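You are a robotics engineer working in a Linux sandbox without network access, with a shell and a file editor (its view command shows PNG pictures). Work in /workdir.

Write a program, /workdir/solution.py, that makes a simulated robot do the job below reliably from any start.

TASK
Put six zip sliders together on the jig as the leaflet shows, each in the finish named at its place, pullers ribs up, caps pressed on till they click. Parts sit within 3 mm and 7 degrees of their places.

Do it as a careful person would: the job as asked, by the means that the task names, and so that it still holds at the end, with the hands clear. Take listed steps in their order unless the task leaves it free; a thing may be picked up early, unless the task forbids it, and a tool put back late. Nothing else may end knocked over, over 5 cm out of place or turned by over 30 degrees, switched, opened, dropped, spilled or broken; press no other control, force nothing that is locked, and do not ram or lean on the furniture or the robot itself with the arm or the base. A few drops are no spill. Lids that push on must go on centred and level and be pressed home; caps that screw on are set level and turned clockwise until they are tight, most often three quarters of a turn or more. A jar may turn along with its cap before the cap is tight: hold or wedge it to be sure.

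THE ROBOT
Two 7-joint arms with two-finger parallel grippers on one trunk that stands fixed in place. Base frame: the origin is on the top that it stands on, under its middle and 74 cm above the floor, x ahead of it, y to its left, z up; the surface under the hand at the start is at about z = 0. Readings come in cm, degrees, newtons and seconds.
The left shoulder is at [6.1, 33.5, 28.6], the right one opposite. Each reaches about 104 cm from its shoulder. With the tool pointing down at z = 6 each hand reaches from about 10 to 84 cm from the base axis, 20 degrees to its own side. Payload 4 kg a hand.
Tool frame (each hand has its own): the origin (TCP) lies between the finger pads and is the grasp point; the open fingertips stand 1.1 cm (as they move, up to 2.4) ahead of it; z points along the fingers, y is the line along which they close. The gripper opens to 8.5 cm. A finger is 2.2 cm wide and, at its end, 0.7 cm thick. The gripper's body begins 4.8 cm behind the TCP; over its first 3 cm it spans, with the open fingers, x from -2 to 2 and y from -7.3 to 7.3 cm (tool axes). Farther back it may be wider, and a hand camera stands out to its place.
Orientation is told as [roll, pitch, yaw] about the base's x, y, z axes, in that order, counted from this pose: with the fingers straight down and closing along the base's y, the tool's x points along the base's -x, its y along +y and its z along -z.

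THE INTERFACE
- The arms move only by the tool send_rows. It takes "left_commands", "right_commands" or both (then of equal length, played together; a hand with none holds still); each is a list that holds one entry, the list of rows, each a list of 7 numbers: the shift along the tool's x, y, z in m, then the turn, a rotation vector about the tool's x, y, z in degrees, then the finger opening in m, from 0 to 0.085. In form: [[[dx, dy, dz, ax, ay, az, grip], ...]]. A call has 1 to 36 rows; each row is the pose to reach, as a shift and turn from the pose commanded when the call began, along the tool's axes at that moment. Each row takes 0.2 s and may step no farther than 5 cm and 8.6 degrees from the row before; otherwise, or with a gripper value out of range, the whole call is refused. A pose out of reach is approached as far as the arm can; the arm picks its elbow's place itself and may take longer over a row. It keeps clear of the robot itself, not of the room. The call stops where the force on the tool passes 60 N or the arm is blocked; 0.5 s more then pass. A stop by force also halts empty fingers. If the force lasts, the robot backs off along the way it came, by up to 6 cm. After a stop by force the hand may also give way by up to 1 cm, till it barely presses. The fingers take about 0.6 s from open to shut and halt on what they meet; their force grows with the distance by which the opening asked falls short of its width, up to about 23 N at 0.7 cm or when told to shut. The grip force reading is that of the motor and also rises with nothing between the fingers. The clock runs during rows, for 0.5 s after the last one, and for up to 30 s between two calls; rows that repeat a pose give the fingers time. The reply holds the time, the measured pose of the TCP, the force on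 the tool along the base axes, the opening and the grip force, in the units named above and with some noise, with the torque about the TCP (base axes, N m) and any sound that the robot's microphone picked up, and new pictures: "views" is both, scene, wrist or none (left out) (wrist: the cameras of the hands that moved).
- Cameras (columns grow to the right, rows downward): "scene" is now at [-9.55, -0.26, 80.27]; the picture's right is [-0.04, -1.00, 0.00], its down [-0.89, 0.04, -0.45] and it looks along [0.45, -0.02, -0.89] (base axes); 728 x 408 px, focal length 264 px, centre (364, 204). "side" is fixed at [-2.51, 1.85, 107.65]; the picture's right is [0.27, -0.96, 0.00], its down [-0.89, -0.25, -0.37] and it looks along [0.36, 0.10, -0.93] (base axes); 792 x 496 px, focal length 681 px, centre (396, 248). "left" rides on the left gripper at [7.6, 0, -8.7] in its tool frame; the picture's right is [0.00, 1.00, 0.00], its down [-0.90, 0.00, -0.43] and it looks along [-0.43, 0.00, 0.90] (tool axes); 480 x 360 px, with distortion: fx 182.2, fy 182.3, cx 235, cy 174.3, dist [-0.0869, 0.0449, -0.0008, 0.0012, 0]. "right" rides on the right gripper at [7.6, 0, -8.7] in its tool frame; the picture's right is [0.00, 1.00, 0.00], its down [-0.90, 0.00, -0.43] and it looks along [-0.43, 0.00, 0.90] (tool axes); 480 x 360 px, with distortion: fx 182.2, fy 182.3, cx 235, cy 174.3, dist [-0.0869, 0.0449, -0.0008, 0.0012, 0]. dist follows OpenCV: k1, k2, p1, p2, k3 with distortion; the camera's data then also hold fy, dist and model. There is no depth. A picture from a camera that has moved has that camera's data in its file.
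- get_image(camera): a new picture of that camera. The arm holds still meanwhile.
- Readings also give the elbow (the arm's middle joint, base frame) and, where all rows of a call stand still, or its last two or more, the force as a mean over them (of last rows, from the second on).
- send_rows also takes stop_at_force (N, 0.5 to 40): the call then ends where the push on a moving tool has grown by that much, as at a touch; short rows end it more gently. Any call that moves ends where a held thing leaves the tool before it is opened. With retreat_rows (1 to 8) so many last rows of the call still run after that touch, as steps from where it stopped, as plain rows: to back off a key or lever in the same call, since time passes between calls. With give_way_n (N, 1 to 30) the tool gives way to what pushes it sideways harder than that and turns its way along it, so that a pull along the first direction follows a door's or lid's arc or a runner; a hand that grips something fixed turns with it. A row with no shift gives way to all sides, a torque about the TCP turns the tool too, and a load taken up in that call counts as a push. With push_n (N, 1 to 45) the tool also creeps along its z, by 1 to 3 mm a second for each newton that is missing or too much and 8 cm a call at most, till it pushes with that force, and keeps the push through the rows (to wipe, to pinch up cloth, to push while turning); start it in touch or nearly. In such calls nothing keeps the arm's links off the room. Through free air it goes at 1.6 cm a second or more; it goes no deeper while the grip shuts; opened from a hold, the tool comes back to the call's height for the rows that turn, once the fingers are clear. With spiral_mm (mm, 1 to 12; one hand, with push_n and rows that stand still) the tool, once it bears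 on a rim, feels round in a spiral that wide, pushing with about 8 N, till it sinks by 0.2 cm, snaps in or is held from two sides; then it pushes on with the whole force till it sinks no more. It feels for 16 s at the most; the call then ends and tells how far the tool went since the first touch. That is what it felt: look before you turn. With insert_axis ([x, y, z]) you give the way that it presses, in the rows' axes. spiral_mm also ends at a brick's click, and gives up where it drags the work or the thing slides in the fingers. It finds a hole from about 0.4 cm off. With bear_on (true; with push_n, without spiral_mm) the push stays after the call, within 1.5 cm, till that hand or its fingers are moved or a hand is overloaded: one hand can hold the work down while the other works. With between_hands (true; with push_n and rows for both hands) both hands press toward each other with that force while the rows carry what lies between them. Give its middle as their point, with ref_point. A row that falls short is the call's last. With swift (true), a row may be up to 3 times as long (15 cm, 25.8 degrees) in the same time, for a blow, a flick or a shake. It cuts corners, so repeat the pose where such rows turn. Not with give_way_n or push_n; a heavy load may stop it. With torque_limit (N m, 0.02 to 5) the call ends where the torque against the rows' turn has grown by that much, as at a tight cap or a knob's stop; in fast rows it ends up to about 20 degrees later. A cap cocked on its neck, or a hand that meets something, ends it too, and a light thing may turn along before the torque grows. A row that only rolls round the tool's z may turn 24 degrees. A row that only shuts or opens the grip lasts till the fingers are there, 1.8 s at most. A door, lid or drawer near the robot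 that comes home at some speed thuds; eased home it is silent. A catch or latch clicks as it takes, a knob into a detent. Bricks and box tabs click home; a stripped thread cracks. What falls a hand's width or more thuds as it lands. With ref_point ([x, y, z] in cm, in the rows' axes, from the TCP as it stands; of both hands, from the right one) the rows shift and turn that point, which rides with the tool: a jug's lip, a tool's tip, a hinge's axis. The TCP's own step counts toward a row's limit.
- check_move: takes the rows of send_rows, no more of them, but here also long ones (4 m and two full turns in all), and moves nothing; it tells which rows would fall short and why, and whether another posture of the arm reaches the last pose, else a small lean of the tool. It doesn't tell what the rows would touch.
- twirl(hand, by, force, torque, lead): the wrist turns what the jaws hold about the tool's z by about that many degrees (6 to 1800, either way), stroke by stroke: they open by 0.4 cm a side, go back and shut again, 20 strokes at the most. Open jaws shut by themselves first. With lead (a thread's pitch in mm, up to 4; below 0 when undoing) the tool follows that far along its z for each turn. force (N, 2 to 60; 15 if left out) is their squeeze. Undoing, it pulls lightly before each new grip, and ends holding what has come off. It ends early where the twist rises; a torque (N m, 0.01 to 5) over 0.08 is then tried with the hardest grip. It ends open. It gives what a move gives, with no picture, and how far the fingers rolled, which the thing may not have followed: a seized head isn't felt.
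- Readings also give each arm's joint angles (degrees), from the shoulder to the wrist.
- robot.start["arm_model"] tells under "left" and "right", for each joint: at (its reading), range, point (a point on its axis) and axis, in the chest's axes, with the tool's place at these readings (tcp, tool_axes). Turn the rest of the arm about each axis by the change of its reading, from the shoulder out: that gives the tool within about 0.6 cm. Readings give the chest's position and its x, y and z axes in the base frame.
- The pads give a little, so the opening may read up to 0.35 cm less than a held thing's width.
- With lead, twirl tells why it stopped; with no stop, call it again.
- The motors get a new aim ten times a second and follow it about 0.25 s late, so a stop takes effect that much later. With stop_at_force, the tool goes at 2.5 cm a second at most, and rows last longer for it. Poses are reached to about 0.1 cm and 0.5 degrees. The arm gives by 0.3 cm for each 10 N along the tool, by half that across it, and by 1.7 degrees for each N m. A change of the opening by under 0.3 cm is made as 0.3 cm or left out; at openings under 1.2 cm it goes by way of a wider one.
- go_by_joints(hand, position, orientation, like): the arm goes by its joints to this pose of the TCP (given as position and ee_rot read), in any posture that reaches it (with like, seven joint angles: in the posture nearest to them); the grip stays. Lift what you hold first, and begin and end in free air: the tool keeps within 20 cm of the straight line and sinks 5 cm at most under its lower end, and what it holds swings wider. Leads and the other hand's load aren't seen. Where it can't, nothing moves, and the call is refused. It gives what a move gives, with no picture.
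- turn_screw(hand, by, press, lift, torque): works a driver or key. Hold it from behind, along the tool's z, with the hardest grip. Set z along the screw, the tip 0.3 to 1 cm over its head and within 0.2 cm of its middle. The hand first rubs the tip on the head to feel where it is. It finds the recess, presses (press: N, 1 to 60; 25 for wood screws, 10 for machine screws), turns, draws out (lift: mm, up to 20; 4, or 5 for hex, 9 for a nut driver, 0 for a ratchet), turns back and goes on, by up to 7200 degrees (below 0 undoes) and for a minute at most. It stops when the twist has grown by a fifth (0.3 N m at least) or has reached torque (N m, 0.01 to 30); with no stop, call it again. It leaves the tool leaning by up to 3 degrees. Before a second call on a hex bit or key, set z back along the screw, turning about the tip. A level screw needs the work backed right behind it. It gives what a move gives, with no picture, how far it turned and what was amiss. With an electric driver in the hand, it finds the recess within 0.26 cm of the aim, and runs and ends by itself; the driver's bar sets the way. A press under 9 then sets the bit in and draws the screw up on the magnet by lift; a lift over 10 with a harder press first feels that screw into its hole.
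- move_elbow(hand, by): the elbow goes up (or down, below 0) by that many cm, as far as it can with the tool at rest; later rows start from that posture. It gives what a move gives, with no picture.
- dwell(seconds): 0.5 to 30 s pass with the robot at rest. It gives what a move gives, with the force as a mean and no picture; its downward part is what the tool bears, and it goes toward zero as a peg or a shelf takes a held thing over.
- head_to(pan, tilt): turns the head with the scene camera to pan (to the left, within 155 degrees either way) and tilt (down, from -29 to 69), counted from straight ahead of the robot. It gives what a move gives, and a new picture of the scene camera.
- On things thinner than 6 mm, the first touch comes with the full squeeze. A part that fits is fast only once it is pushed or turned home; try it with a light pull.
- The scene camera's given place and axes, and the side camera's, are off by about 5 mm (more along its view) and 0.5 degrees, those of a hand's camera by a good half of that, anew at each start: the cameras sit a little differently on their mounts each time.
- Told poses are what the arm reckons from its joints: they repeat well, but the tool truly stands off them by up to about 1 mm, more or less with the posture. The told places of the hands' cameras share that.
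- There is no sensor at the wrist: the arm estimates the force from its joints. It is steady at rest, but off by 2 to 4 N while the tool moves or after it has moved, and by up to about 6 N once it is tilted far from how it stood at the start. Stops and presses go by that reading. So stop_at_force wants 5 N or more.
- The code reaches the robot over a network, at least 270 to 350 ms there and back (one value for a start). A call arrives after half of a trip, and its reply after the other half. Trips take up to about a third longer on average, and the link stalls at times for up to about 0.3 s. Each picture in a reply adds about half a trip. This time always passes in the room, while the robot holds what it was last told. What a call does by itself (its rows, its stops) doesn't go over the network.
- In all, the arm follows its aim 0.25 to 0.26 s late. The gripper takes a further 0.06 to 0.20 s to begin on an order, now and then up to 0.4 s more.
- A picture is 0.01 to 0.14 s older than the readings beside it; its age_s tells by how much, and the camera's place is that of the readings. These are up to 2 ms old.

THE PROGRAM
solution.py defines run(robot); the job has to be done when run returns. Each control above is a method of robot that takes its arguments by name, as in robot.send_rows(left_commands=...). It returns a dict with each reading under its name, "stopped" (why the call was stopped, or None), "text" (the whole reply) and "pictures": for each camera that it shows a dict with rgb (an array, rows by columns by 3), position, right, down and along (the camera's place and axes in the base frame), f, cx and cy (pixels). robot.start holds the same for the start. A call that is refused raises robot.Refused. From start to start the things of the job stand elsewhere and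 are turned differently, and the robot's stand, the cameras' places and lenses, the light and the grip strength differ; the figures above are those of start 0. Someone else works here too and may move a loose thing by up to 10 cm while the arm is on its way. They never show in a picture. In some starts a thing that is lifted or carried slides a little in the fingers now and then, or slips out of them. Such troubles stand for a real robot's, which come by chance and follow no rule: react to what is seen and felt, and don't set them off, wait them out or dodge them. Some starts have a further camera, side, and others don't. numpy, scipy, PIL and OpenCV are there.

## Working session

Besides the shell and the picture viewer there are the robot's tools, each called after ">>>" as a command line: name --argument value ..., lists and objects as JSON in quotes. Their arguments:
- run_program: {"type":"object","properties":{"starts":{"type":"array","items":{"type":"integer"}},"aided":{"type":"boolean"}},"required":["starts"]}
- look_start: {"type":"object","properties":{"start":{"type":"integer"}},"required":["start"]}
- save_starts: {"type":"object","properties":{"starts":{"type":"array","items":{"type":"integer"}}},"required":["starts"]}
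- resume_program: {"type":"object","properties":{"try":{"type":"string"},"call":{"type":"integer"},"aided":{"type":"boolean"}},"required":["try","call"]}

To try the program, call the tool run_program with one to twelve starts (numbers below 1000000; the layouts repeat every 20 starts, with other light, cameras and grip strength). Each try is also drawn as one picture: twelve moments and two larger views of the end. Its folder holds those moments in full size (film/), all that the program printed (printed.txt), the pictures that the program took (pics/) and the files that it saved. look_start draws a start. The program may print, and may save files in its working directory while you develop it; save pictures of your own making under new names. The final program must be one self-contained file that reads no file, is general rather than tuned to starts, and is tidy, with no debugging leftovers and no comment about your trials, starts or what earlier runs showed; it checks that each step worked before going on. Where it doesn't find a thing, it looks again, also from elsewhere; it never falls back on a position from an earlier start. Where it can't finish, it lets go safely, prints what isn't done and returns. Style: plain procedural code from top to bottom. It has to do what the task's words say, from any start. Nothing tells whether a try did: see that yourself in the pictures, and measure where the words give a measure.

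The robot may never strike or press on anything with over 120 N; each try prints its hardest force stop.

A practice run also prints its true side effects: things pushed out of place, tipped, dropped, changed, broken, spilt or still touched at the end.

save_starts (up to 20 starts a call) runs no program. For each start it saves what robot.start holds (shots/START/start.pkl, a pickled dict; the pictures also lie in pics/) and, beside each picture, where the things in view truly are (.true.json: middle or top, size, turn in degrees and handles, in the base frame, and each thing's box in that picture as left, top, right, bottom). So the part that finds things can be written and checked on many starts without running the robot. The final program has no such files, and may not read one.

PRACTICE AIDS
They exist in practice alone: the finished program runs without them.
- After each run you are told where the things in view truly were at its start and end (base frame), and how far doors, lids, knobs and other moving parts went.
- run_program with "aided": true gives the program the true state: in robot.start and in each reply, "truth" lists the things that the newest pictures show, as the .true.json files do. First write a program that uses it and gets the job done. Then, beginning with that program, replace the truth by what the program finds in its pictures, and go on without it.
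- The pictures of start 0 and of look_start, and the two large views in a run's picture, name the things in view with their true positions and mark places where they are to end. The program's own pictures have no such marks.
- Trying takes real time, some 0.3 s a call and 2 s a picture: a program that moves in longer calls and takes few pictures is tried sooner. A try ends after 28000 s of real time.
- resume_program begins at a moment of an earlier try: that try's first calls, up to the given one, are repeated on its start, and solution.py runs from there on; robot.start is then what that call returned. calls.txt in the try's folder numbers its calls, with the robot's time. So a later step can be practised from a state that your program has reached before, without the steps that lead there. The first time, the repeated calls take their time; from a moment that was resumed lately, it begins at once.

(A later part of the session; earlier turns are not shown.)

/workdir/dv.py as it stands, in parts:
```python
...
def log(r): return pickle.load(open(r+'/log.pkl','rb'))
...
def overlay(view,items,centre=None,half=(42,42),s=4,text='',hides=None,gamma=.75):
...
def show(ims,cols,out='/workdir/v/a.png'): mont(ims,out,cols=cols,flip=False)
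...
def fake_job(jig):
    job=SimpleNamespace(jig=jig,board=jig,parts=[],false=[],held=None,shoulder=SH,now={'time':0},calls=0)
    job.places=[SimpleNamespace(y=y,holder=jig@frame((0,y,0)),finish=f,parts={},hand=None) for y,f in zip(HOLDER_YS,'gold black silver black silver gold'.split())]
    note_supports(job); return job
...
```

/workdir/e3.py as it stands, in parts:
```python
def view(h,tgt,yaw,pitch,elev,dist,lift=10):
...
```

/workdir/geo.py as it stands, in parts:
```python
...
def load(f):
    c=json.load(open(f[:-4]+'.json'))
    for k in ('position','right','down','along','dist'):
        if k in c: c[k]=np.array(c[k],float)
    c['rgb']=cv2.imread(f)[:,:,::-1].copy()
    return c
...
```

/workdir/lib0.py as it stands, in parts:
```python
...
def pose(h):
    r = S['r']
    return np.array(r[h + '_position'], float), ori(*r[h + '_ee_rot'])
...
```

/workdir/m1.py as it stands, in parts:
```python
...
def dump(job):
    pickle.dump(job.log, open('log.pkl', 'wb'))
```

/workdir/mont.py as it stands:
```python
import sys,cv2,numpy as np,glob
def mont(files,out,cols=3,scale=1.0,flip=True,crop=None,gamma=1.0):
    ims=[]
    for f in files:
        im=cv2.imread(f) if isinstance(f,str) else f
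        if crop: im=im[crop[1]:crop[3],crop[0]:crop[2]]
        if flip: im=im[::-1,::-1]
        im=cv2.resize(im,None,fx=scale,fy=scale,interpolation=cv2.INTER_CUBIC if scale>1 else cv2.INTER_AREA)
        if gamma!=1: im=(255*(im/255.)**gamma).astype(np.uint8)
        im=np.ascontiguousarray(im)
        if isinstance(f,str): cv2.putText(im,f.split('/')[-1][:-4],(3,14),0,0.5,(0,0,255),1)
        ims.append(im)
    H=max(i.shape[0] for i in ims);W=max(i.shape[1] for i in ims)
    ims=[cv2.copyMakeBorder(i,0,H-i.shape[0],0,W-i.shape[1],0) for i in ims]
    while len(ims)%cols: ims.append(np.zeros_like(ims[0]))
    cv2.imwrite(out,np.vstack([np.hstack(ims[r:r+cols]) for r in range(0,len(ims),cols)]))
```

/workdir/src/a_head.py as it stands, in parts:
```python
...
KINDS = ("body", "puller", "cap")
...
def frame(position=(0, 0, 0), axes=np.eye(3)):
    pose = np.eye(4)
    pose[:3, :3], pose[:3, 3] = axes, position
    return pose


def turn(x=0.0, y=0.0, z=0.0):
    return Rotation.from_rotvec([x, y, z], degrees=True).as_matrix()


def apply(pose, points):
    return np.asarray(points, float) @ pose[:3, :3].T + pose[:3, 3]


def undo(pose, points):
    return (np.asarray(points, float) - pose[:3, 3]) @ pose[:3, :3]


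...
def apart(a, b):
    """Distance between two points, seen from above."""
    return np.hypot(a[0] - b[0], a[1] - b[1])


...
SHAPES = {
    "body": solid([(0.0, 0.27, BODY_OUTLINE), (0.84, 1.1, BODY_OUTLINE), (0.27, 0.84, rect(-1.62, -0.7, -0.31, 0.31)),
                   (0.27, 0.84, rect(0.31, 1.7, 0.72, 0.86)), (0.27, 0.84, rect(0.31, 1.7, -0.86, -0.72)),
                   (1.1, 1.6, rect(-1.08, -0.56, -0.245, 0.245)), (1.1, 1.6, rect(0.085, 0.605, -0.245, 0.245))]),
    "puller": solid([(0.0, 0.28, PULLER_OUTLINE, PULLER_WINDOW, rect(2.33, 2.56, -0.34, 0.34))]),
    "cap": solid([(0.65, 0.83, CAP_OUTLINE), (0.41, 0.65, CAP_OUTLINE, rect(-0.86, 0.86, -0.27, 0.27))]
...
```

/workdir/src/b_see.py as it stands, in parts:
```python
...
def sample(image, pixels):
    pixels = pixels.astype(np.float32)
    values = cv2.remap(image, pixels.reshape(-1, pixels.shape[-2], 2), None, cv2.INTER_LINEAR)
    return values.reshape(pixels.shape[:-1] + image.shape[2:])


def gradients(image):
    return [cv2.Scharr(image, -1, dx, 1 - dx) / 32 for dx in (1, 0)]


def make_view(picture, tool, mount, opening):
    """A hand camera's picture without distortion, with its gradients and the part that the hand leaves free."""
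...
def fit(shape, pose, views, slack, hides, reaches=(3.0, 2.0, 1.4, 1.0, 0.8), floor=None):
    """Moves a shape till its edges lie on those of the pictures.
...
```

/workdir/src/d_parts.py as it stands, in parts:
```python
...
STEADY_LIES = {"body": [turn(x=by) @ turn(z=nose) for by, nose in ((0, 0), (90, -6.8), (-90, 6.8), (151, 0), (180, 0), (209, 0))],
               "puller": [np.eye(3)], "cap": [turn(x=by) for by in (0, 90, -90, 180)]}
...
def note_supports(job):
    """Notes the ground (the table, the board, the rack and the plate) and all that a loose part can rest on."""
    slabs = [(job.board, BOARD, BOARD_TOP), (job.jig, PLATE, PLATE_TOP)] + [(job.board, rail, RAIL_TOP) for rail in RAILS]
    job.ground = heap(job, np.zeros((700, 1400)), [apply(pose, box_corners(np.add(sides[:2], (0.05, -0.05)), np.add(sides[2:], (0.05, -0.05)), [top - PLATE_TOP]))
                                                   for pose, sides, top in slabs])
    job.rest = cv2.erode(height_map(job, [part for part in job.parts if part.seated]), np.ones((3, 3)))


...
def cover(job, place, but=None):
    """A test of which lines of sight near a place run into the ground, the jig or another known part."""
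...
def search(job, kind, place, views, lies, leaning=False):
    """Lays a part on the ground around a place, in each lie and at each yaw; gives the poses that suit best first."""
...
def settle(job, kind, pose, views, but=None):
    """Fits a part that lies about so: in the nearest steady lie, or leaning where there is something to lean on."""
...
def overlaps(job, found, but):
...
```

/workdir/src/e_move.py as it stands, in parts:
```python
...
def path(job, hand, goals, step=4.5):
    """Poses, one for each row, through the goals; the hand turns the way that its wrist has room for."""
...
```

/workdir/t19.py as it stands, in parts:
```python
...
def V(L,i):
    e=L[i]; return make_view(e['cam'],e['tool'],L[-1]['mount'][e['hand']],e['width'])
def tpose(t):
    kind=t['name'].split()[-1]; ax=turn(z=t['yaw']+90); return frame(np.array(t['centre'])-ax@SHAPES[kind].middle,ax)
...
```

```bash
cd /workdir && nproc; free -g | head -2; cat t19.py; ls runs; head -5 runs/021_start45/calls.txt; grep -c . runs/021_start*/printed.txt; grep "black puller" runs/021_start48/printed.txt | head -30 | cut -c1-220
```

```text
2
               total        used        free      shared  buff/cache   available
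Mem:               3           0           3           0           0           3
from dv import *
def V(L,i):
    e=L[i]; return make_view(e['cam'],e['tool'],L[-1]['mount'][e['hand']],e['width'])
def tpose(t):
    kind=t['name'].split()[-1]; ax=turn(z=t['yaw']+90); return frame(np.array(t['centre'])-ax@SHAPES[kind].middle,ax)
if __name__=='__main__':
    ims=[]
    for r,idx in (('021_start48',(185,186,187)),('021_start45',(36,37,38)),('021_start50',(45,46,47)),('021_start48',(280,281,282))):
        L=log('runs/'+r)
        for i in idx:
            v=V(L,i)
            T=[t for t in L[i]['truth'] if t['name']=='black slider puller']
            c=v.pose[:3,3]; t=min(T,key=lambda t:apart(t['centre'],c))
            p=tpose(t)
            ims+= [overlay(v,[],centre=np.array(t['centre']),half=(50,50),s=2.6,text=f'{r} {i}'),overlay(v,[(SHAPES['puller'],p)],half=(50,50),s=2.6)]
    show(ims,6)
002_start0
003_start16
004_start9
005_start16
006_start6
007_start1
007_start9
008_start9
009_start9
010_start9
011_start9
012_start9
013_start9
014_start9
015_start9
016_start20
016_start23
016_start25
016_start27
016_start32
016_start35
016_start37
016_start39
017_start42
017_start44
018_start42
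018_start44
019_start44
020_start44
021_start43
021_start45
021_start47
021_start48
021_start50
022_start45
1 0.9 s send_rows
2 6.2 s send_rows
3 7.5 s send_rows
4 8.6 s send_rows
5 14.0 s send_rows
runs/021_start43/printed.txt:402
runs/021_start45/printed.txt:378
runs/021_start47/printed.txt:357
runs/021_start48/printed.txt:334
runs/021_start50/printed.txt:280
  examine p35 [37.9, 0.9] black puller [39.5, 1.06, 1.75] y1 t1 LEAN s3.2 tr1.0 [0.41, 0.52, 0.33] [0.0, -0.9] T[b [0.0, 0.14, 0.15] y1 t0]
  examine p35 [41.3, 0.9] black puller [39.5, 1.06, 1.75] y1 t1 LEAN s3.2 tr1.0 [0.41, 0.52, 0.33] [0.0, -0.9] T[b [0.0, 0.14, 0.15] y1 t0]
  examine p44 [41.5, -15.1] black puller [39.46, -14.62, 1.81] y-2 t0 LEAN s2.3 tr0.7 [0.45, 0.41, 0.36] [0.0, -0.9] T[b [0.04, 0.02, 0.09] y-2 t0]
  examine p44 [38.3, -15.3] black puller [39.47, -14.62, 1.82] y-2 t1 LEAN s2.3 tr0.7 [0.45, 0.41, 0.36] [0.0, -0.9] T[b [0.03, 0.02, 0.08] y-2 t0]
  examine p71 [38.3, -15.3] black puller [39.48, -14.59, 1.78] y-2 t1 LEAN s2.6 tr0.8 [0.44, 0.42, 0.39] [0.0, -1.0] T[b [0.02, -0.01, 0.12] y-2 t0]
  examine p71 [41.5, -15.1] black puller [39.48, -14.59, 1.78] y-2 t1 LEAN s2.6 tr0.8 [0.44, 0.42, 0.39] [0.0, -1.0] T[b [0.02, -0.01, 0.12] y-2 t0]
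  examine p77 [41.3, 0.9] black puller [39.45, 1.13, 1.77] y1 t1 LEAN s2.3 tr0.7 [0.45, 0.44, 0.35] [0.0, -0.8] T[b [0.05, 0.07, 0.13] y1 t0]
  examine p77 [37.9, 0.9] black puller [39.45, 1.13, 1.77] y1 t1 LEAN s2.3 tr0.7 [0.45, 0.44, 0.35] [0.0, -0.8] T[b [0.05, 0.07, 0.13] y1 t0]
PLAN t1107 c340 1 black puller [39.5, 1.06, 1.75] y1 t1 left w1.7 o3.3 cost 10.0 lean 15 FIT
lost black puller [28.6, 6.8, 3.0]
PLAN t1594 c453 1 black puller [39.48, -14.59, 1.78] y-2 t1 right w1.7 o3.3 cost 10.2 lean 16 FIT
  again p274 [28.8, 6.9] black puller [28.75, 6.93, 3.39] y0 t2 flat s4.4 tr1.3 [0.47, 0.45, 0.39] [-0.0, -0.9] T[b [0.05, -0.03, 0.01] y0 t0]
PLAN t1651 c472 1 black puller [28.75, 6.93, 3.39] y0 t2 right w1.7 o3.3 cost 3.5 lean 17 FIT
  again p282 [28.6, 6.9] black puller [28.64, 6.92, 3.39] y-1 t2 flat s4.6 tr1.4 [0.47, 0.47, 0.39] [-0.0, -0.9] T[b [-0.04, -0.02, -0.19] y-1 t0]
PLAN t1692 c489 1 black puller [28.64, 6.92, 3.39] y-1 t2 right w1.7 o3.3 cost 9.9 lean 17 stop [39.62, -14.54, 2.31] y-0 t12
  again p286 [39.6, -14.7] black puller [39.7, -14.63, 2.12] y-0 t2 LEAN s4.8 tr1.4 [0.49, 0.51, 0.47] [-0.0, -0.8] T[b [0.0, -0.07, 0.08] y0 t0]
PLAN t1728 c502 1 black puller [39.7, -14.63, 2.12] y-0 t2 left w1.7 o3.3 cost 14.4 lean 16 stop [39.62, -14.54, 2.39] y-0 t15
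  again p290 [39.6, -14.6] black puller [39.66, -14.53, 2.03] y-1 t4 LEAN s2.5 tr0.7 [0.41, 0.43, 0.37] [0.0, -0.9] T[b [0.04, -0.07, 0.17] y-1 t0]
PLAN t1766 c516 1 black puller [39.66, -14.53, 2.03] y-1 t4 left w1.7 o3.3 cost 13.3 lean 17 stop [39.62, -14.54, 2.39] y-0 t15
  again p294 [39.6, -14.5] black puller [39.54, -14.45, 2.1] y0 t4 LEAN s2.3 tr0.7 [0.4, 0.41, 0.36] [0.0, -0.9] T[b [0.06, -0.05, 0.1] y1 t0]
PLAN t1799 c528 1 black puller [39.54, -14.45, 2.1] y0 t4 left w1.7 o3.3 cost 13.1 lean 15 stop [39.62, -14.54, 2.39] y-0 t15
  again p298 [39.6, -14.5] black puller [39.62, -14.4, 2.14] y0 t3 LEAN s2.5 tr0.7 [0.41, 0.41, 0.36] [0.0, -0.9] T[b [-0.02, 0.0, 0.06] y1 t0]
PLAN t1831 c540 1 black puller [39.62, -14.4, 2.14] y0 t3 left w1.7 o3.3 cost 11.4 lean 15 stop [39.64, 6.26, 2.31] y-0 t12
  again p302 [39.7, 6.2] black puller [39.64, 6.18, 1.97] y0 t0 flat s2.2 tr0.6 [0.35, 0.45, 0.33] [0.0, -0.8] T[b [0.06, 0.12, 0.23] y0 t0]
PLAN t1862 c552 1 black puller [39.64, 6.18, 1.97] y0 t0 left w1.7 o3.3 cost 13.5 lean 15 stop [39.64, 6.26, 2.31] y-0 t12
  again p306 [39.6, 6.3] black puller [39.51, 6.24, 1.97] y0 t0 flat s2.6 tr0.8 [0.32, 0.46, 0.44] [0.0, -0.8] T[b [0.09, 0.06, 0.23] y0 t0]
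PLAN t1890 c564 1 black puller [39.51, 6.24, 1.97] y0 t0 left w1.7 o3.3 cost 13.4 lean 15 stop [39.64, 6.26, 2.31] y-0 t12
  again p310 [39.5, 6.3] black puller [39.53, 6.21, 1.96] y0 t0 flat s3.0 tr0.9 [0.38, 0.45, 0.41] [0.0, -0.8] T[b [0.07, 0.09, 0.24] y0 t0]
PLAN t1918 c576 1 black puller [39.53, 6.21, 1.96] y0 t0 left w1.7 o3.3 cost 13.4 lean 15 stop [39.64, 6.26, 2.31] y-0 t12
  again p314 [39.6, 6.3] black puller [39.66, 6.21, 2.04] y-0 t2 LEAN s2.4 tr0.7 [0.36, 0.46, 0.43] [-0.0, -0.8] T[b [0.04, 0.09, 0.16] y0 t0]
```

```bash
cd /workdir && python - <<'E'
from t19 import *
ims=[]
for r,idx in (('021_start48',(33,34,35)),('021_start48',(42,43,44)),('021_start48',(185,186,187)),('021_start45',(36,37,38))):
    L=log('runs/'+r)
    for i in idx:
        v=V(L,i)
        T=[t for t in L[i]['truth'] if t['name']=='black slider puller']
        c=v.pose[:3,3]; t=min(T,key=lambda t:apart(t['centre'],c))
        ims+= [overlay(v,[],centre=np.array(t['centre']),half=(50,50),s=2.6,text=f'{r} {i}',gamma=.6)]
show(ims,6)
E
```

```text
(no output)
```

View /workdir/v/a.png

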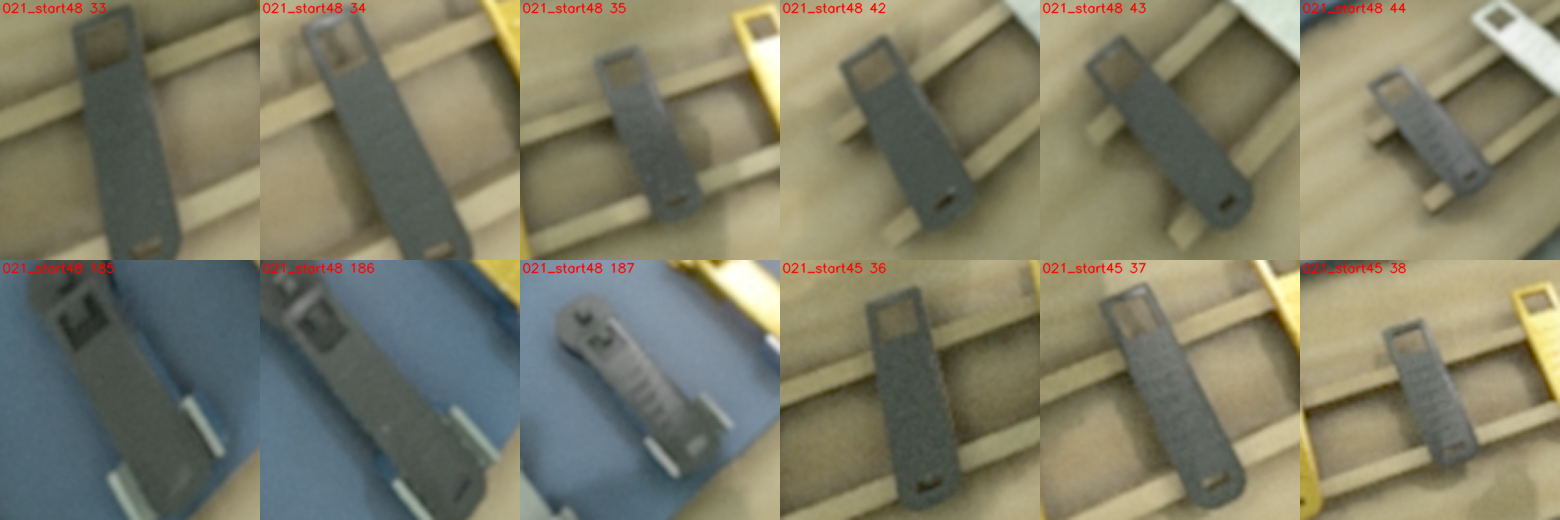

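```bash
cd /workdir && cat > bm0.py <<'E'
"""collects look triples with truth into bench.pkl"""
from t19 import *
import re,random
random.seed(1)
cases=[]
for r in sorted(glob.glob('runs/016_*')+['runs/017_start42','runs/017_start44','runs/018_start42']+glob.glob('runs/021_*')):
    if not os.path.exists(r+'/log.pkl'): print('no log',r); continue
    L=log(r); J=L[-1]; n=len(L)-1
    looks=[]; i=8
    while i<n-2:
        e=L[i:i+3]
        if all(x['width']>8 and x['hand']==e[0]['hand'] for x in e):
            eyes=[(x['tool']@J['mount'][x['hand']])[:3,3] for x in e]
            mid=(eyes[0]+eyes[1])/2; d=np.linalg.norm(eyes[0]-eyes[1])
            if abs(d-9.57)<0.9 and abs(np.linalg.norm(eyes[2]-mid)-7.4)<1.0:
                c=mid+(eyes[2]-mid)*0.07/0.51; looks.append((i,c)); i+=3; continue
        i+=1
    print(r,n,len(looks),'truth' if L[10].get('truth') else 'none')
    for i,c in looks:
        if not L[i+2].get('truth'): continue
        T={}
        for e in L[i:i+3]:
            for t in e['truth']:
                if 'slider' in t['name']: T[(t['name'],tuple(np.round(t['centre'],0)))]=t
        cases.append(dict(run=r,i=i,c=c,truth=list(T.values())))
pickle.dump(cases,open('bench.pkl','wb')); print(len(cases))
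print(cases[0]['truth'][0])
E
python bm0.py
```

```text
Traceback (most recent call last):
  File "/workdir/bm0.py", line 13, in <module>
    eyes=[(x['tool']@J['mount'][x['hand']])[:3,3] for x in e]
                     ~^^^^^^^^^
KeyError: 'mount'
```

```bash
cd /workdir && sed -i "s/    L=log(r); J=L\[-1\]; n=len(L)-1/    L=log(r); J=L[-1]; n=len(L)-1\n    if 'mount' not in J: print('old',r,n); continue/" bm0.py && python bm0.py
```

```text
old runs/016_start20 46
old runs/016_start23 46
old runs/016_start25 46
old runs/016_start27 46
old runs/016_start32 46
old runs/016_start35 46
old runs/016_start37 46
old runs/016_start39 46
no log runs/017_start42
runs/017_start44 244 59 truth
runs/018_start42 236 54 truth
runs/021_start43 412 106 truth
runs/021_start45 412 99 truth
runs/021_start47 416 110 truth
runs/021_start48 406 100 truth
runs/021_start50 520 141 truth
669
{'name': 'gold slider body', 'centre': [47.6, 20.4, 1.7], 'size': [2.3, 3.4, 1.7], 'yaw': 35.0, 'tilt': 0, 'foot_top_z': [0.9, 2.6]}
```

```bash
cd /workdir && cat > bm1.py <<'E'
from t19 import *
import random,collections
random.seed(2)
cases=pickle.load(open('bench.pkl','rb')); out=[]; seen=collections.Counter(); cur=None
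random.shuffle(cases); cases.sort(key=lambda c:c['run'])
for c in cases:
    if cur!=c['run']: cur=c['run']; L=log(cur); J=L[-1]
    pos=[]
    for t in c['truth']:
        k=(cur,t['name'],tuple(np.round(np.array(t['centre'])/1.5)))
        lim=3 if 'black' in t['name'] else 1
        if apart(t['centre'],c['c'])<3.0 and t['tilt']<=3 and seen[k]<lim: seen[k]+=1; pos.append(t)
    neg=min([apart(t['centre'],c['c']) for t in c['truth']]+[9])>4.0
    k=(cur,tuple(np.round(c['c'][:2]/4)))
    if neg:
        seen[k]+=1; neg=seen[k]==1
    if pos or neg:
        out.append(dict(c,pos=pos,neg=neg,jig=J['jig'],pics=[(e['cam'],e['tool'],J['mount'][e['hand']],e['width']) for e in L[c['i']:c['i']+3]]))
print(len(out),sum(c['neg'] for c in out),collections.Counter(t['name'] for c in out for t in c['pos']))
pickle.dump(out,open('bench2.pkl','wb'))
E
python bm1.py; ls -la bench2.pkl
```

```text
363 100 Counter({'black slider body': 63, 'black slider puller': 56, 'gold slider body': 40, 'silver slider body': 37, 'gold slider puller': 27, 'black slider cap': 24, 'silver slider puller': 22, 'gold slider cap': 11, 'silver slider cap': 8})
-rw-r--r-- 1 agent agent 566178120 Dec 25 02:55 bench2.pkl
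```

```bash
cd /workdir && cat > bm2.py <<'E'
"""bm2.py 'python overrides' : scores of true parts and of false spots"""
import sys,collections
exec(open('t19.py').read().split("if __name__")[0].replace("from dv import *",open('dv.py').read()))
C=pickle.load(open('bench2.pkl','rb'))
def job_for(c,skip=None):
    job=fake_job(c['jig'])
    for t in c['truth']:
        if t['tilt']<=5 and t is not skip:
            k=t['name'].split()[-1]; p=tpose(t); x,y,z=undo(c['jig'],t['centre'])
            seated=k=='body' and abs(x+1.75)<.4 and abs(y)<15 and (skip is None or 'body' not in skip['name'] or True)
            job.parts.append(SimpleNamespace(kind=k,pose=p,seated=seated,finish=t['name'].split()[0]))
    note_supports(job); return job
def evaluate(name,neg=True):
    R=collections.defaultdict(list); N=collections.defaultdict(list); rng=np.random.default_rng(0); t0=time.time()
    for ci,c in enumerate(C):
        if not c['pos'] and not (neg and ci%2==0): continue
        views=[make_view(*p) for p in c['pics']]
        for t in c['pos']:
            kind=t['name'].split()[-1]; job=job_for(c,t); true=tpose(t); x,y,z=undo(c['jig'],t['centre'])
            onjig=-3<x<2 and abs(y)<16
            m=apply(true,SHAPES[kind].middle)
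            start=frame(m+rng.normal(0,(.12,.12,.08)),turn(z=rng.normal(0,2)))@frame(-m)@true
            f=fit(SHAPES[kind],start,views,(0.3,0.3,0.2,2,3,5),cover(job,m))
            e=apply(f.pose,SHAPES[kind].middle)-m
            R[(kind,'black' if 'black' in t['name'] else 'light','jig' if onjig else 'loose')].append((f.score/3,np.mean(f.shares),*e,ci))
        if c['neg'] and neg and ci%2==0:
            job=job_for(c)
            for kind in KINDS:
                fs=[settle(job,kind,p,views) for p in search(job,kind,c['c'],views,STEADY_LIES[kind][:1])[:2]]
                fs=[f for f in fs if not overlaps(job,f,None)]
                if fs: f=max(fs,key=lambda f:f.score); N[kind].append((f.score,np.mean(f.shares),ci))
    print('==',name,'%.0fs'%(time.time()-t0))
    for k in sorted(R):
        a=np.array(R[k]); e=a[:,2:5]-np.median(a[:,2:5],0)
        print('%-22s n%3d score %s share %s err sd %s max %s'%(' '.join(k),len(a),np.percentile(a[:,0],(0,10,50)),np.percentile(a[:,1],(0,10,50)),e.std(0),np.abs(e).max(0)))
    for k in N:
        a=np.array(N[k]); o=np.argsort(-a[:,0])[:5]; print('neg',k,len(a),'score',np.percentile(a[:,0],(50,80)),a[o,0],'share',a[o,1],a[o,2].astype(int))
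    sys.stdout.flush()
    return R,N
_mv=make_view
def with_transform(k,chroma,sigma=0.7,g0=2.0,gm=3.0):
    def mv(picture,tool,mount,opening):
        v=_mv(picture,tool,mount,opening)
        mix=np.array([[0.33,0.34,0.33],[0.7*chroma,-0.7*chroma,0.0],[0.45*chroma,0.45*chroma,-0.9*chroma]],np.float32)
        im=cv2.GaussianBlur((np.log(v.rgb+np.float32(k))*np.float32(k+100))@mix.T,(0,0),sigma)
        v.du,v.dv=gradients(im); v.grain=g0+gm*np.median(np.linalg.norm(v.du,axis=2)); return v
    globals()['make_view']=mv
exec(sys.argv[1])
E
(python bm2.py "evaluate('base')" > /tmp/o1 &  python bm2.py "with_transform(30,1); evaluate('log30 c1')" > /tmp/o2; wait); cat /tmp/o1 /tmp/o2
```

```text
== base 62s
body black jig         n 30 score [1.24 1.66 3.14] share [0.35 0.41 0.48] err sd [0.06 0.05 0.05] max [0.14 0.11 0.12]
body black loose       n 33 score [2.58 4.04 5.69] share [0.42 0.46 0.6 ] err sd [0.05 0.05 0.04] max [0.11 0.12 0.11]
body light jig         n 24 score [2.85 4.2  6.  ] share [0.51 0.57 0.64] err sd [0.07 0.05 0.07] max [0.14 0.19 0.15]
body light loose       n 53 score [5.94 7.12 8.09] share [0.52 0.6  0.66] err sd [0.05 0.06 0.04] max [0.11 0.15 0.13]
cap black jig          n  6 score [-0.13 -0.05  0.65] share [0.24 0.25 0.28] err sd [0.1  0.04 0.07] max [0.21 0.06 0.16]
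cap black loose        n 18 score [1.42 1.51 2.49] share [0.45 0.47 0.61] err sd [0.04 0.04 0.03] max [0.08 0.08 0.07]
cap light jig          n  3 score [1.02 1.07 1.25] share [0.25 0.27 0.34] err sd [0.15 0.12 0.08] max [0.27 0.19 0.13]
cap light loose        n 16 score [2.27 2.36 2.68] share [0.48 0.48 0.52] err sd [0.04 0.06 0.04] max [0.09 0.17 0.1 ]
puller black jig       n 21 score [-0.2   0.71  2.97] share [0.26 0.31 0.38] err sd [0.07 0.05 0.08] max [0.26 0.12 0.19]
puller black loose     n 35 score [0.55 1.88 4.11] share [0.31 0.36 0.46] err sd [0.05 0.06 0.07] max [0.13 0.14 0.24]
puller light jig       n 21 score [7.61 8.17 9.96] share [0.55 0.6  0.67] err sd [0.09 0.07 0.05] max [0.26 0.23 0.13]
puller light loose     n 28 score [ 9.11  9.69 11.37] share [0.6  0.65 0.71] err sd [0.04 0.06 0.05] max [0.1  0.11 0.14]
neg body 49 score [-1.4  -0.63] [ 0.03 -0.04 -0.22 -0.24 -0.25] share [0.32 0.22 0.14 0.35 0.27] [262 356 336 142  96]
neg puller 47 score [-0.26  0.69] [3.55 3.1  2.27 1.26 1.2 ] share [0.46 0.43 0.39 0.37 0.33] [204 322  80 354  70]
neg cap 49 score [0.37 0.82] [2.85 2.7  2.59 2.47 2.21] share [0.49 0.44 0.5  0.39 0.45] [ 80 256 338 212  74]
== log30 c1 68s
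body black jig         n 30 score [2.41 2.66 4.58] share [0.38 0.48 0.53] err sd [0.06 0.05 0.06] max [0.14 0.11 0.15]
body black loose       n 33 score [3.93 5.45 7.13] share [0.45 0.53 0.63] err sd [0.05 0.05 0.04] max [0.11 0.12 0.1 ]
body light jig         n 24 score [3.84 4.58 5.99] share [0.56 0.61 0.66] err sd [0.07 0.05 0.06] max [0.13 0.19 0.13]
body light loose       n 53 score [5.51 6.9  8.32] share [0.54 0.63 0.68] err sd [0.05 0.07 0.05] max [0.1  0.17 0.15]
cap black jig          n  6 score [0.78 0.85 1.54] share [0.33 0.34 0.36] err sd [0.1  0.05 0.07] max [0.21 0.07 0.14]
cap black loose        n 18 score [1.85 2.09 2.75] share [0.5  0.51 0.61] err sd [0.04 0.04 0.04] max [0.09 0.08 0.1 ]
cap light jig          n  3 score [1.18 1.19 1.22] share [0.26 0.28 0.35] err sd [0.16 0.12 0.08] max [0.27 0.17 0.16]
cap light loose        n 16 score [2.21 2.37 2.75] share [0.5  0.52 0.56] err sd [0.04 0.06 0.05] max [0.1  0.14 0.14]
puller black jig       n 21 score [1.63 2.38 4.69] share [0.36 0.37 0.45] err sd [0.07 0.05 0.08] max [0.29 0.12 0.18]
puller black loose     n 35 score [1.04 3.23 5.14] share [0.32 0.4  0.49] err sd [0.06 0.07 0.08] max [0.14 0.15 0.22]
puller light jig       n 21 score [5.68 6.64 8.95] share [0.52 0.54 0.65] err sd [0.09 0.07 0.06] max [0.27 0.23 0.14]
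puller light loose     n 28 score [7.36 8.59 9.94] share [0.56 0.61 0.68] err sd [0.04 0.06 0.05] max [0.1  0.12 0.14]
neg body 49 score [-1.49 -0.82] [ 0.16 -0.09 -0.16 -0.25 -0.26] share [0.31 0.25 0.38 0.33 0.24] [262 356 306 142 340]
neg puller 47 score [-0.23  0.64] [2.25 2.08 1.56 1.22 1.21] share [0.39 0.42 0.33 0.38 0.35] [ 80 204 322 316  70]
neg cap 49 score [0.39 0.87] [3.16 2.73 2.67 2.63 2.5 ] share [0.58 0.57 0.53 0.49 0.57] [ 80 186 338 212  70]
```

```bash
cd /workdir && cat >> bm2.py <<'E'
E
python - <<'E'
s=open('/workdir/bm2.py').read()
s=s.replace("exec(sys.argv[1])",'''def with_along(span):
    def ne(view, pixels, normals, reach):
        offsets = np.arange(-2.4 * reach - 0.6, 2.4 * reach + 0.9, 0.6)
        spots = pixels[:, None] + offsets[:, None] * normals[:, None]
        side = span*normals[:, None, ::-1]*(1,-1)
        du, dv = [(sample(g, spots)+sample(g, spots+side)+sample(g, spots-side))/3 for g in (view.du, view.dv)]
        nu, nv = normals[:, 0, None, None], normals[:, 1, None, None]
        across, along = np.linalg.norm(du * nu + dv * nv, axis=2), np.linalg.norm(du * nv - dv * nu, axis=2)
        left, mid, right = across[:, :-2], across[:, 1:-1], across[:, 2:]
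        where = offsets[1:-1] + 0.3 * np.clip((right - left) / np.maximum(2 * mid - left - right, 1e-6), -1, 1)
        strength = np.maximum(mid - KA * along[:, 1:-1], 0) * (mid >= left) * (mid >= right)
        merit = strength / (strength + view.grain) * np.exp(-0.5 * (where / reach) ** 2)
        best = np.arange(len(merit)), merit.argmax(1)
        return where[best], merit[best]
    globals()['nearest_edges']=ne
KA=0.8
exec(sys.argv[1])''')
open('/workdir/bm2.py','w').write(s)
E
(python bm2.py "with_transform(20,2.2); evaluate('log20 c2.2')" > /tmp/o1 &  python bm2.py "with_transform(20,2.2,0.7,1.0,1.8); with_along(2.0); KA=1.3; evaluate('log20 c2.2 along')" > /tmp/o2; wait); cat /tmp/o1 /tmp/o2
```

```text
== log20 c2.2 63s
body black jig         n 30 score [2.43 2.77 4.93] share [0.42 0.5  0.56] err sd [0.06 0.05 0.05] max [0.14 0.11 0.15]
body black loose       n 33 score [5.15 5.76 6.87] share [0.52 0.55 0.63] err sd [0.05 0.05 0.04] max [0.11 0.11 0.11]
body light jig         n 24 score [4.09 4.6  5.36] share [0.61 0.63 0.68] err sd [0.07 0.05 0.04] max [0.14 0.18 0.09]
body light loose       n 53 score [4.46 6.41 8.14] share [0.56 0.62 0.68] err sd [0.05 0.07 0.06] max [0.11 0.17 0.17]
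cap black jig          n  6 score [0.56 0.57 1.11] share [0.29 0.3  0.34] err sd [0.05 0.04 0.18] max [0.09 0.07 0.33]
cap black loose        n 18 score [1.73 2.11 2.6 ] share [0.43 0.48 0.56] err sd [0.04 0.04 0.05] max [0.08 0.08 0.15]
cap light jig          n  3 score [0.93 1.05 1.54] share [0.28 0.3  0.39] err sd [0.16 0.11 0.08] max [0.26 0.15 0.15]
cap light loose        n 16 score [1.81 2.27 2.65] share [0.5  0.52 0.58] err sd [0.04 0.06 0.05] max [0.09 0.14 0.17]
puller black jig       n 21 score [2.2  2.59 5.03] share [0.36 0.38 0.48] err sd [0.07 0.05 0.07] max [0.26 0.12 0.21]
puller black loose     n 35 score [3.92 4.82 6.  ] share [0.42 0.45 0.52] err sd [0.07 0.07 0.08] max [0.21 0.15 0.26]
puller light jig       n 21 score [4.68 5.97 7.86] share [0.46 0.51 0.63] err sd [0.09 0.07 0.07] max [0.27 0.22 0.13]
puller light loose     n 28 score [4.46 5.16 7.85] share [0.48 0.51 0.62] err sd [0.04 0.06 0.06] max [0.09 0.12 0.14]
neg body 49 score [-1.5 -0.9] [-0.01 -0.31 -0.52 -0.55 -0.61] share [0.29 0.26 0.24 0.22 0.28] [262 316 340 244 118]
neg puller 48 score [-0.2   0.77] [2.26 2.05 1.95 1.93 1.39] share [0.48 0.44 0.45 0.35 0.37] [314 316 204 322  80]
neg cap 49 score [0.3  0.91] [2.95 2.85 2.84 2.81 2.67] share [0.64 0.68 0.54 0.64 0.51] [186  80 338  70  74]
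== log20 c2.2 along 69s
body black jig         n 30 score [3.25 4.08 5.92] share [0.49 0.56 0.63] err sd [0.06 0.05 0.06] max [0.14 0.11 0.16]
body black loose       n 33 score [6.43 6.78 7.81] share [0.58 0.6  0.68] err sd [0.05 0.05 0.04] max [0.11 0.11 0.11]
body light jig         n 24 score [4.37 5.2  6.21] share [0.65 0.66 0.72] err sd [0.07 0.05 0.04] max [0.14 0.18 0.09]
body light loose       n 53 score [5.4  7.33 8.91] share [0.57 0.66 0.72] err sd [0.05 0.07 0.06] max [0.1  0.17 0.17]
cap black jig          n  6 score [1.05 1.05 1.4 ] share [0.3  0.31 0.37] err sd [0.1  0.04 0.19] max [0.21 0.07 0.33]
cap black loose        n 18 score [2.19 2.35 2.92] share [0.46 0.51 0.61] err sd [0.04 0.04 0.05] max [0.08 0.08 0.15]
cap light jig          n  3 score [1.12 1.24 1.7 ] share [0.28 0.3  0.4 ] err sd [0.16 0.11 0.07] max [0.26 0.17 0.14]
cap light loose        n 16 score [1.99 2.44 2.99] share [0.53 0.55 0.6 ] err sd [0.04 0.06 0.06] max [0.1  0.15 0.17]
puller black jig       n 21 score [3.85 4.01 6.88] share [0.41 0.45 0.55] err sd [0.07 0.05 0.07] max [0.29 0.13 0.22]
puller black loose     n 35 score [5.33 6.26 7.61] share [0.47 0.52 0.58] err sd [0.07 0.07 0.09] max [0.22 0.15 0.26]
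puller light jig       n 21 score [5.37 6.45 8.9 ] share [0.49 0.54 0.68] err sd [0.09 0.06 0.08] max [0.27 0.22 0.15]
puller light loose     n 28 score [5.07 6.09 9.16] share [0.51 0.54 0.67] err sd [0.04 0.06 0.06] max [0.09 0.12 0.14]
neg body 49 score [-1.27 -0.74] [ 0.22  0.2  -0.13 -0.47 -0.49] share [0.3  0.29 0.26 0.26 0.21] [316 262 340 356 244]
neg puller 48 score [0.33 1.13] [3.63 3.27 2.96 2.41 2.2 ] share [0.78 0.44 0.48 0.37 0.46] [314  80 316 322 204]
neg cap 49 score [0.49 1.26] [3.16 3.07 2.99 2.98 2.84] share [0.57 0.66 0.54 0.69 0.67] [338 186  74  80  70]
```

```bash
cd /workdir && python bm2.py "
with_transform(20,2.2,0.7,1.0,1.8); with_along(2.0); KA=1.3
ims=[]
res=[]
for ci,c in enumerate(C):
    if c['neg']:
        views=[make_view(*p) for p in c['pics']]; job=job_for(c)
        for kind in ('cap','puller'):
            fs=[settle(job,kind,p,views) for p in search(job,kind,c['c'],views,STEADY_LIES[kind][:1])[:2]]
            fs=[f for f in fs if not overlaps(job,f,None)]
            if fs:
                f=max(fs,key=lambda f:f.score)
                if f.score>(1.15 if kind=='cap' else 2.1): res.append((kind,-f.score,overlay(views[0],[(SHAPES[kind],f.pose)],half=(36,36),s=2.6,text='%d %s %.1f %.2f\n%s'%(ci,kind,f.score,np.mean(f.shares),np.round(undo(c['jig'],f.pose[:3,3]),0)))))
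res.sort(key=lambda r:r[:2]); print(len(res)); show([r[2] for r in res][:48],8)
"
```

```text
27
```

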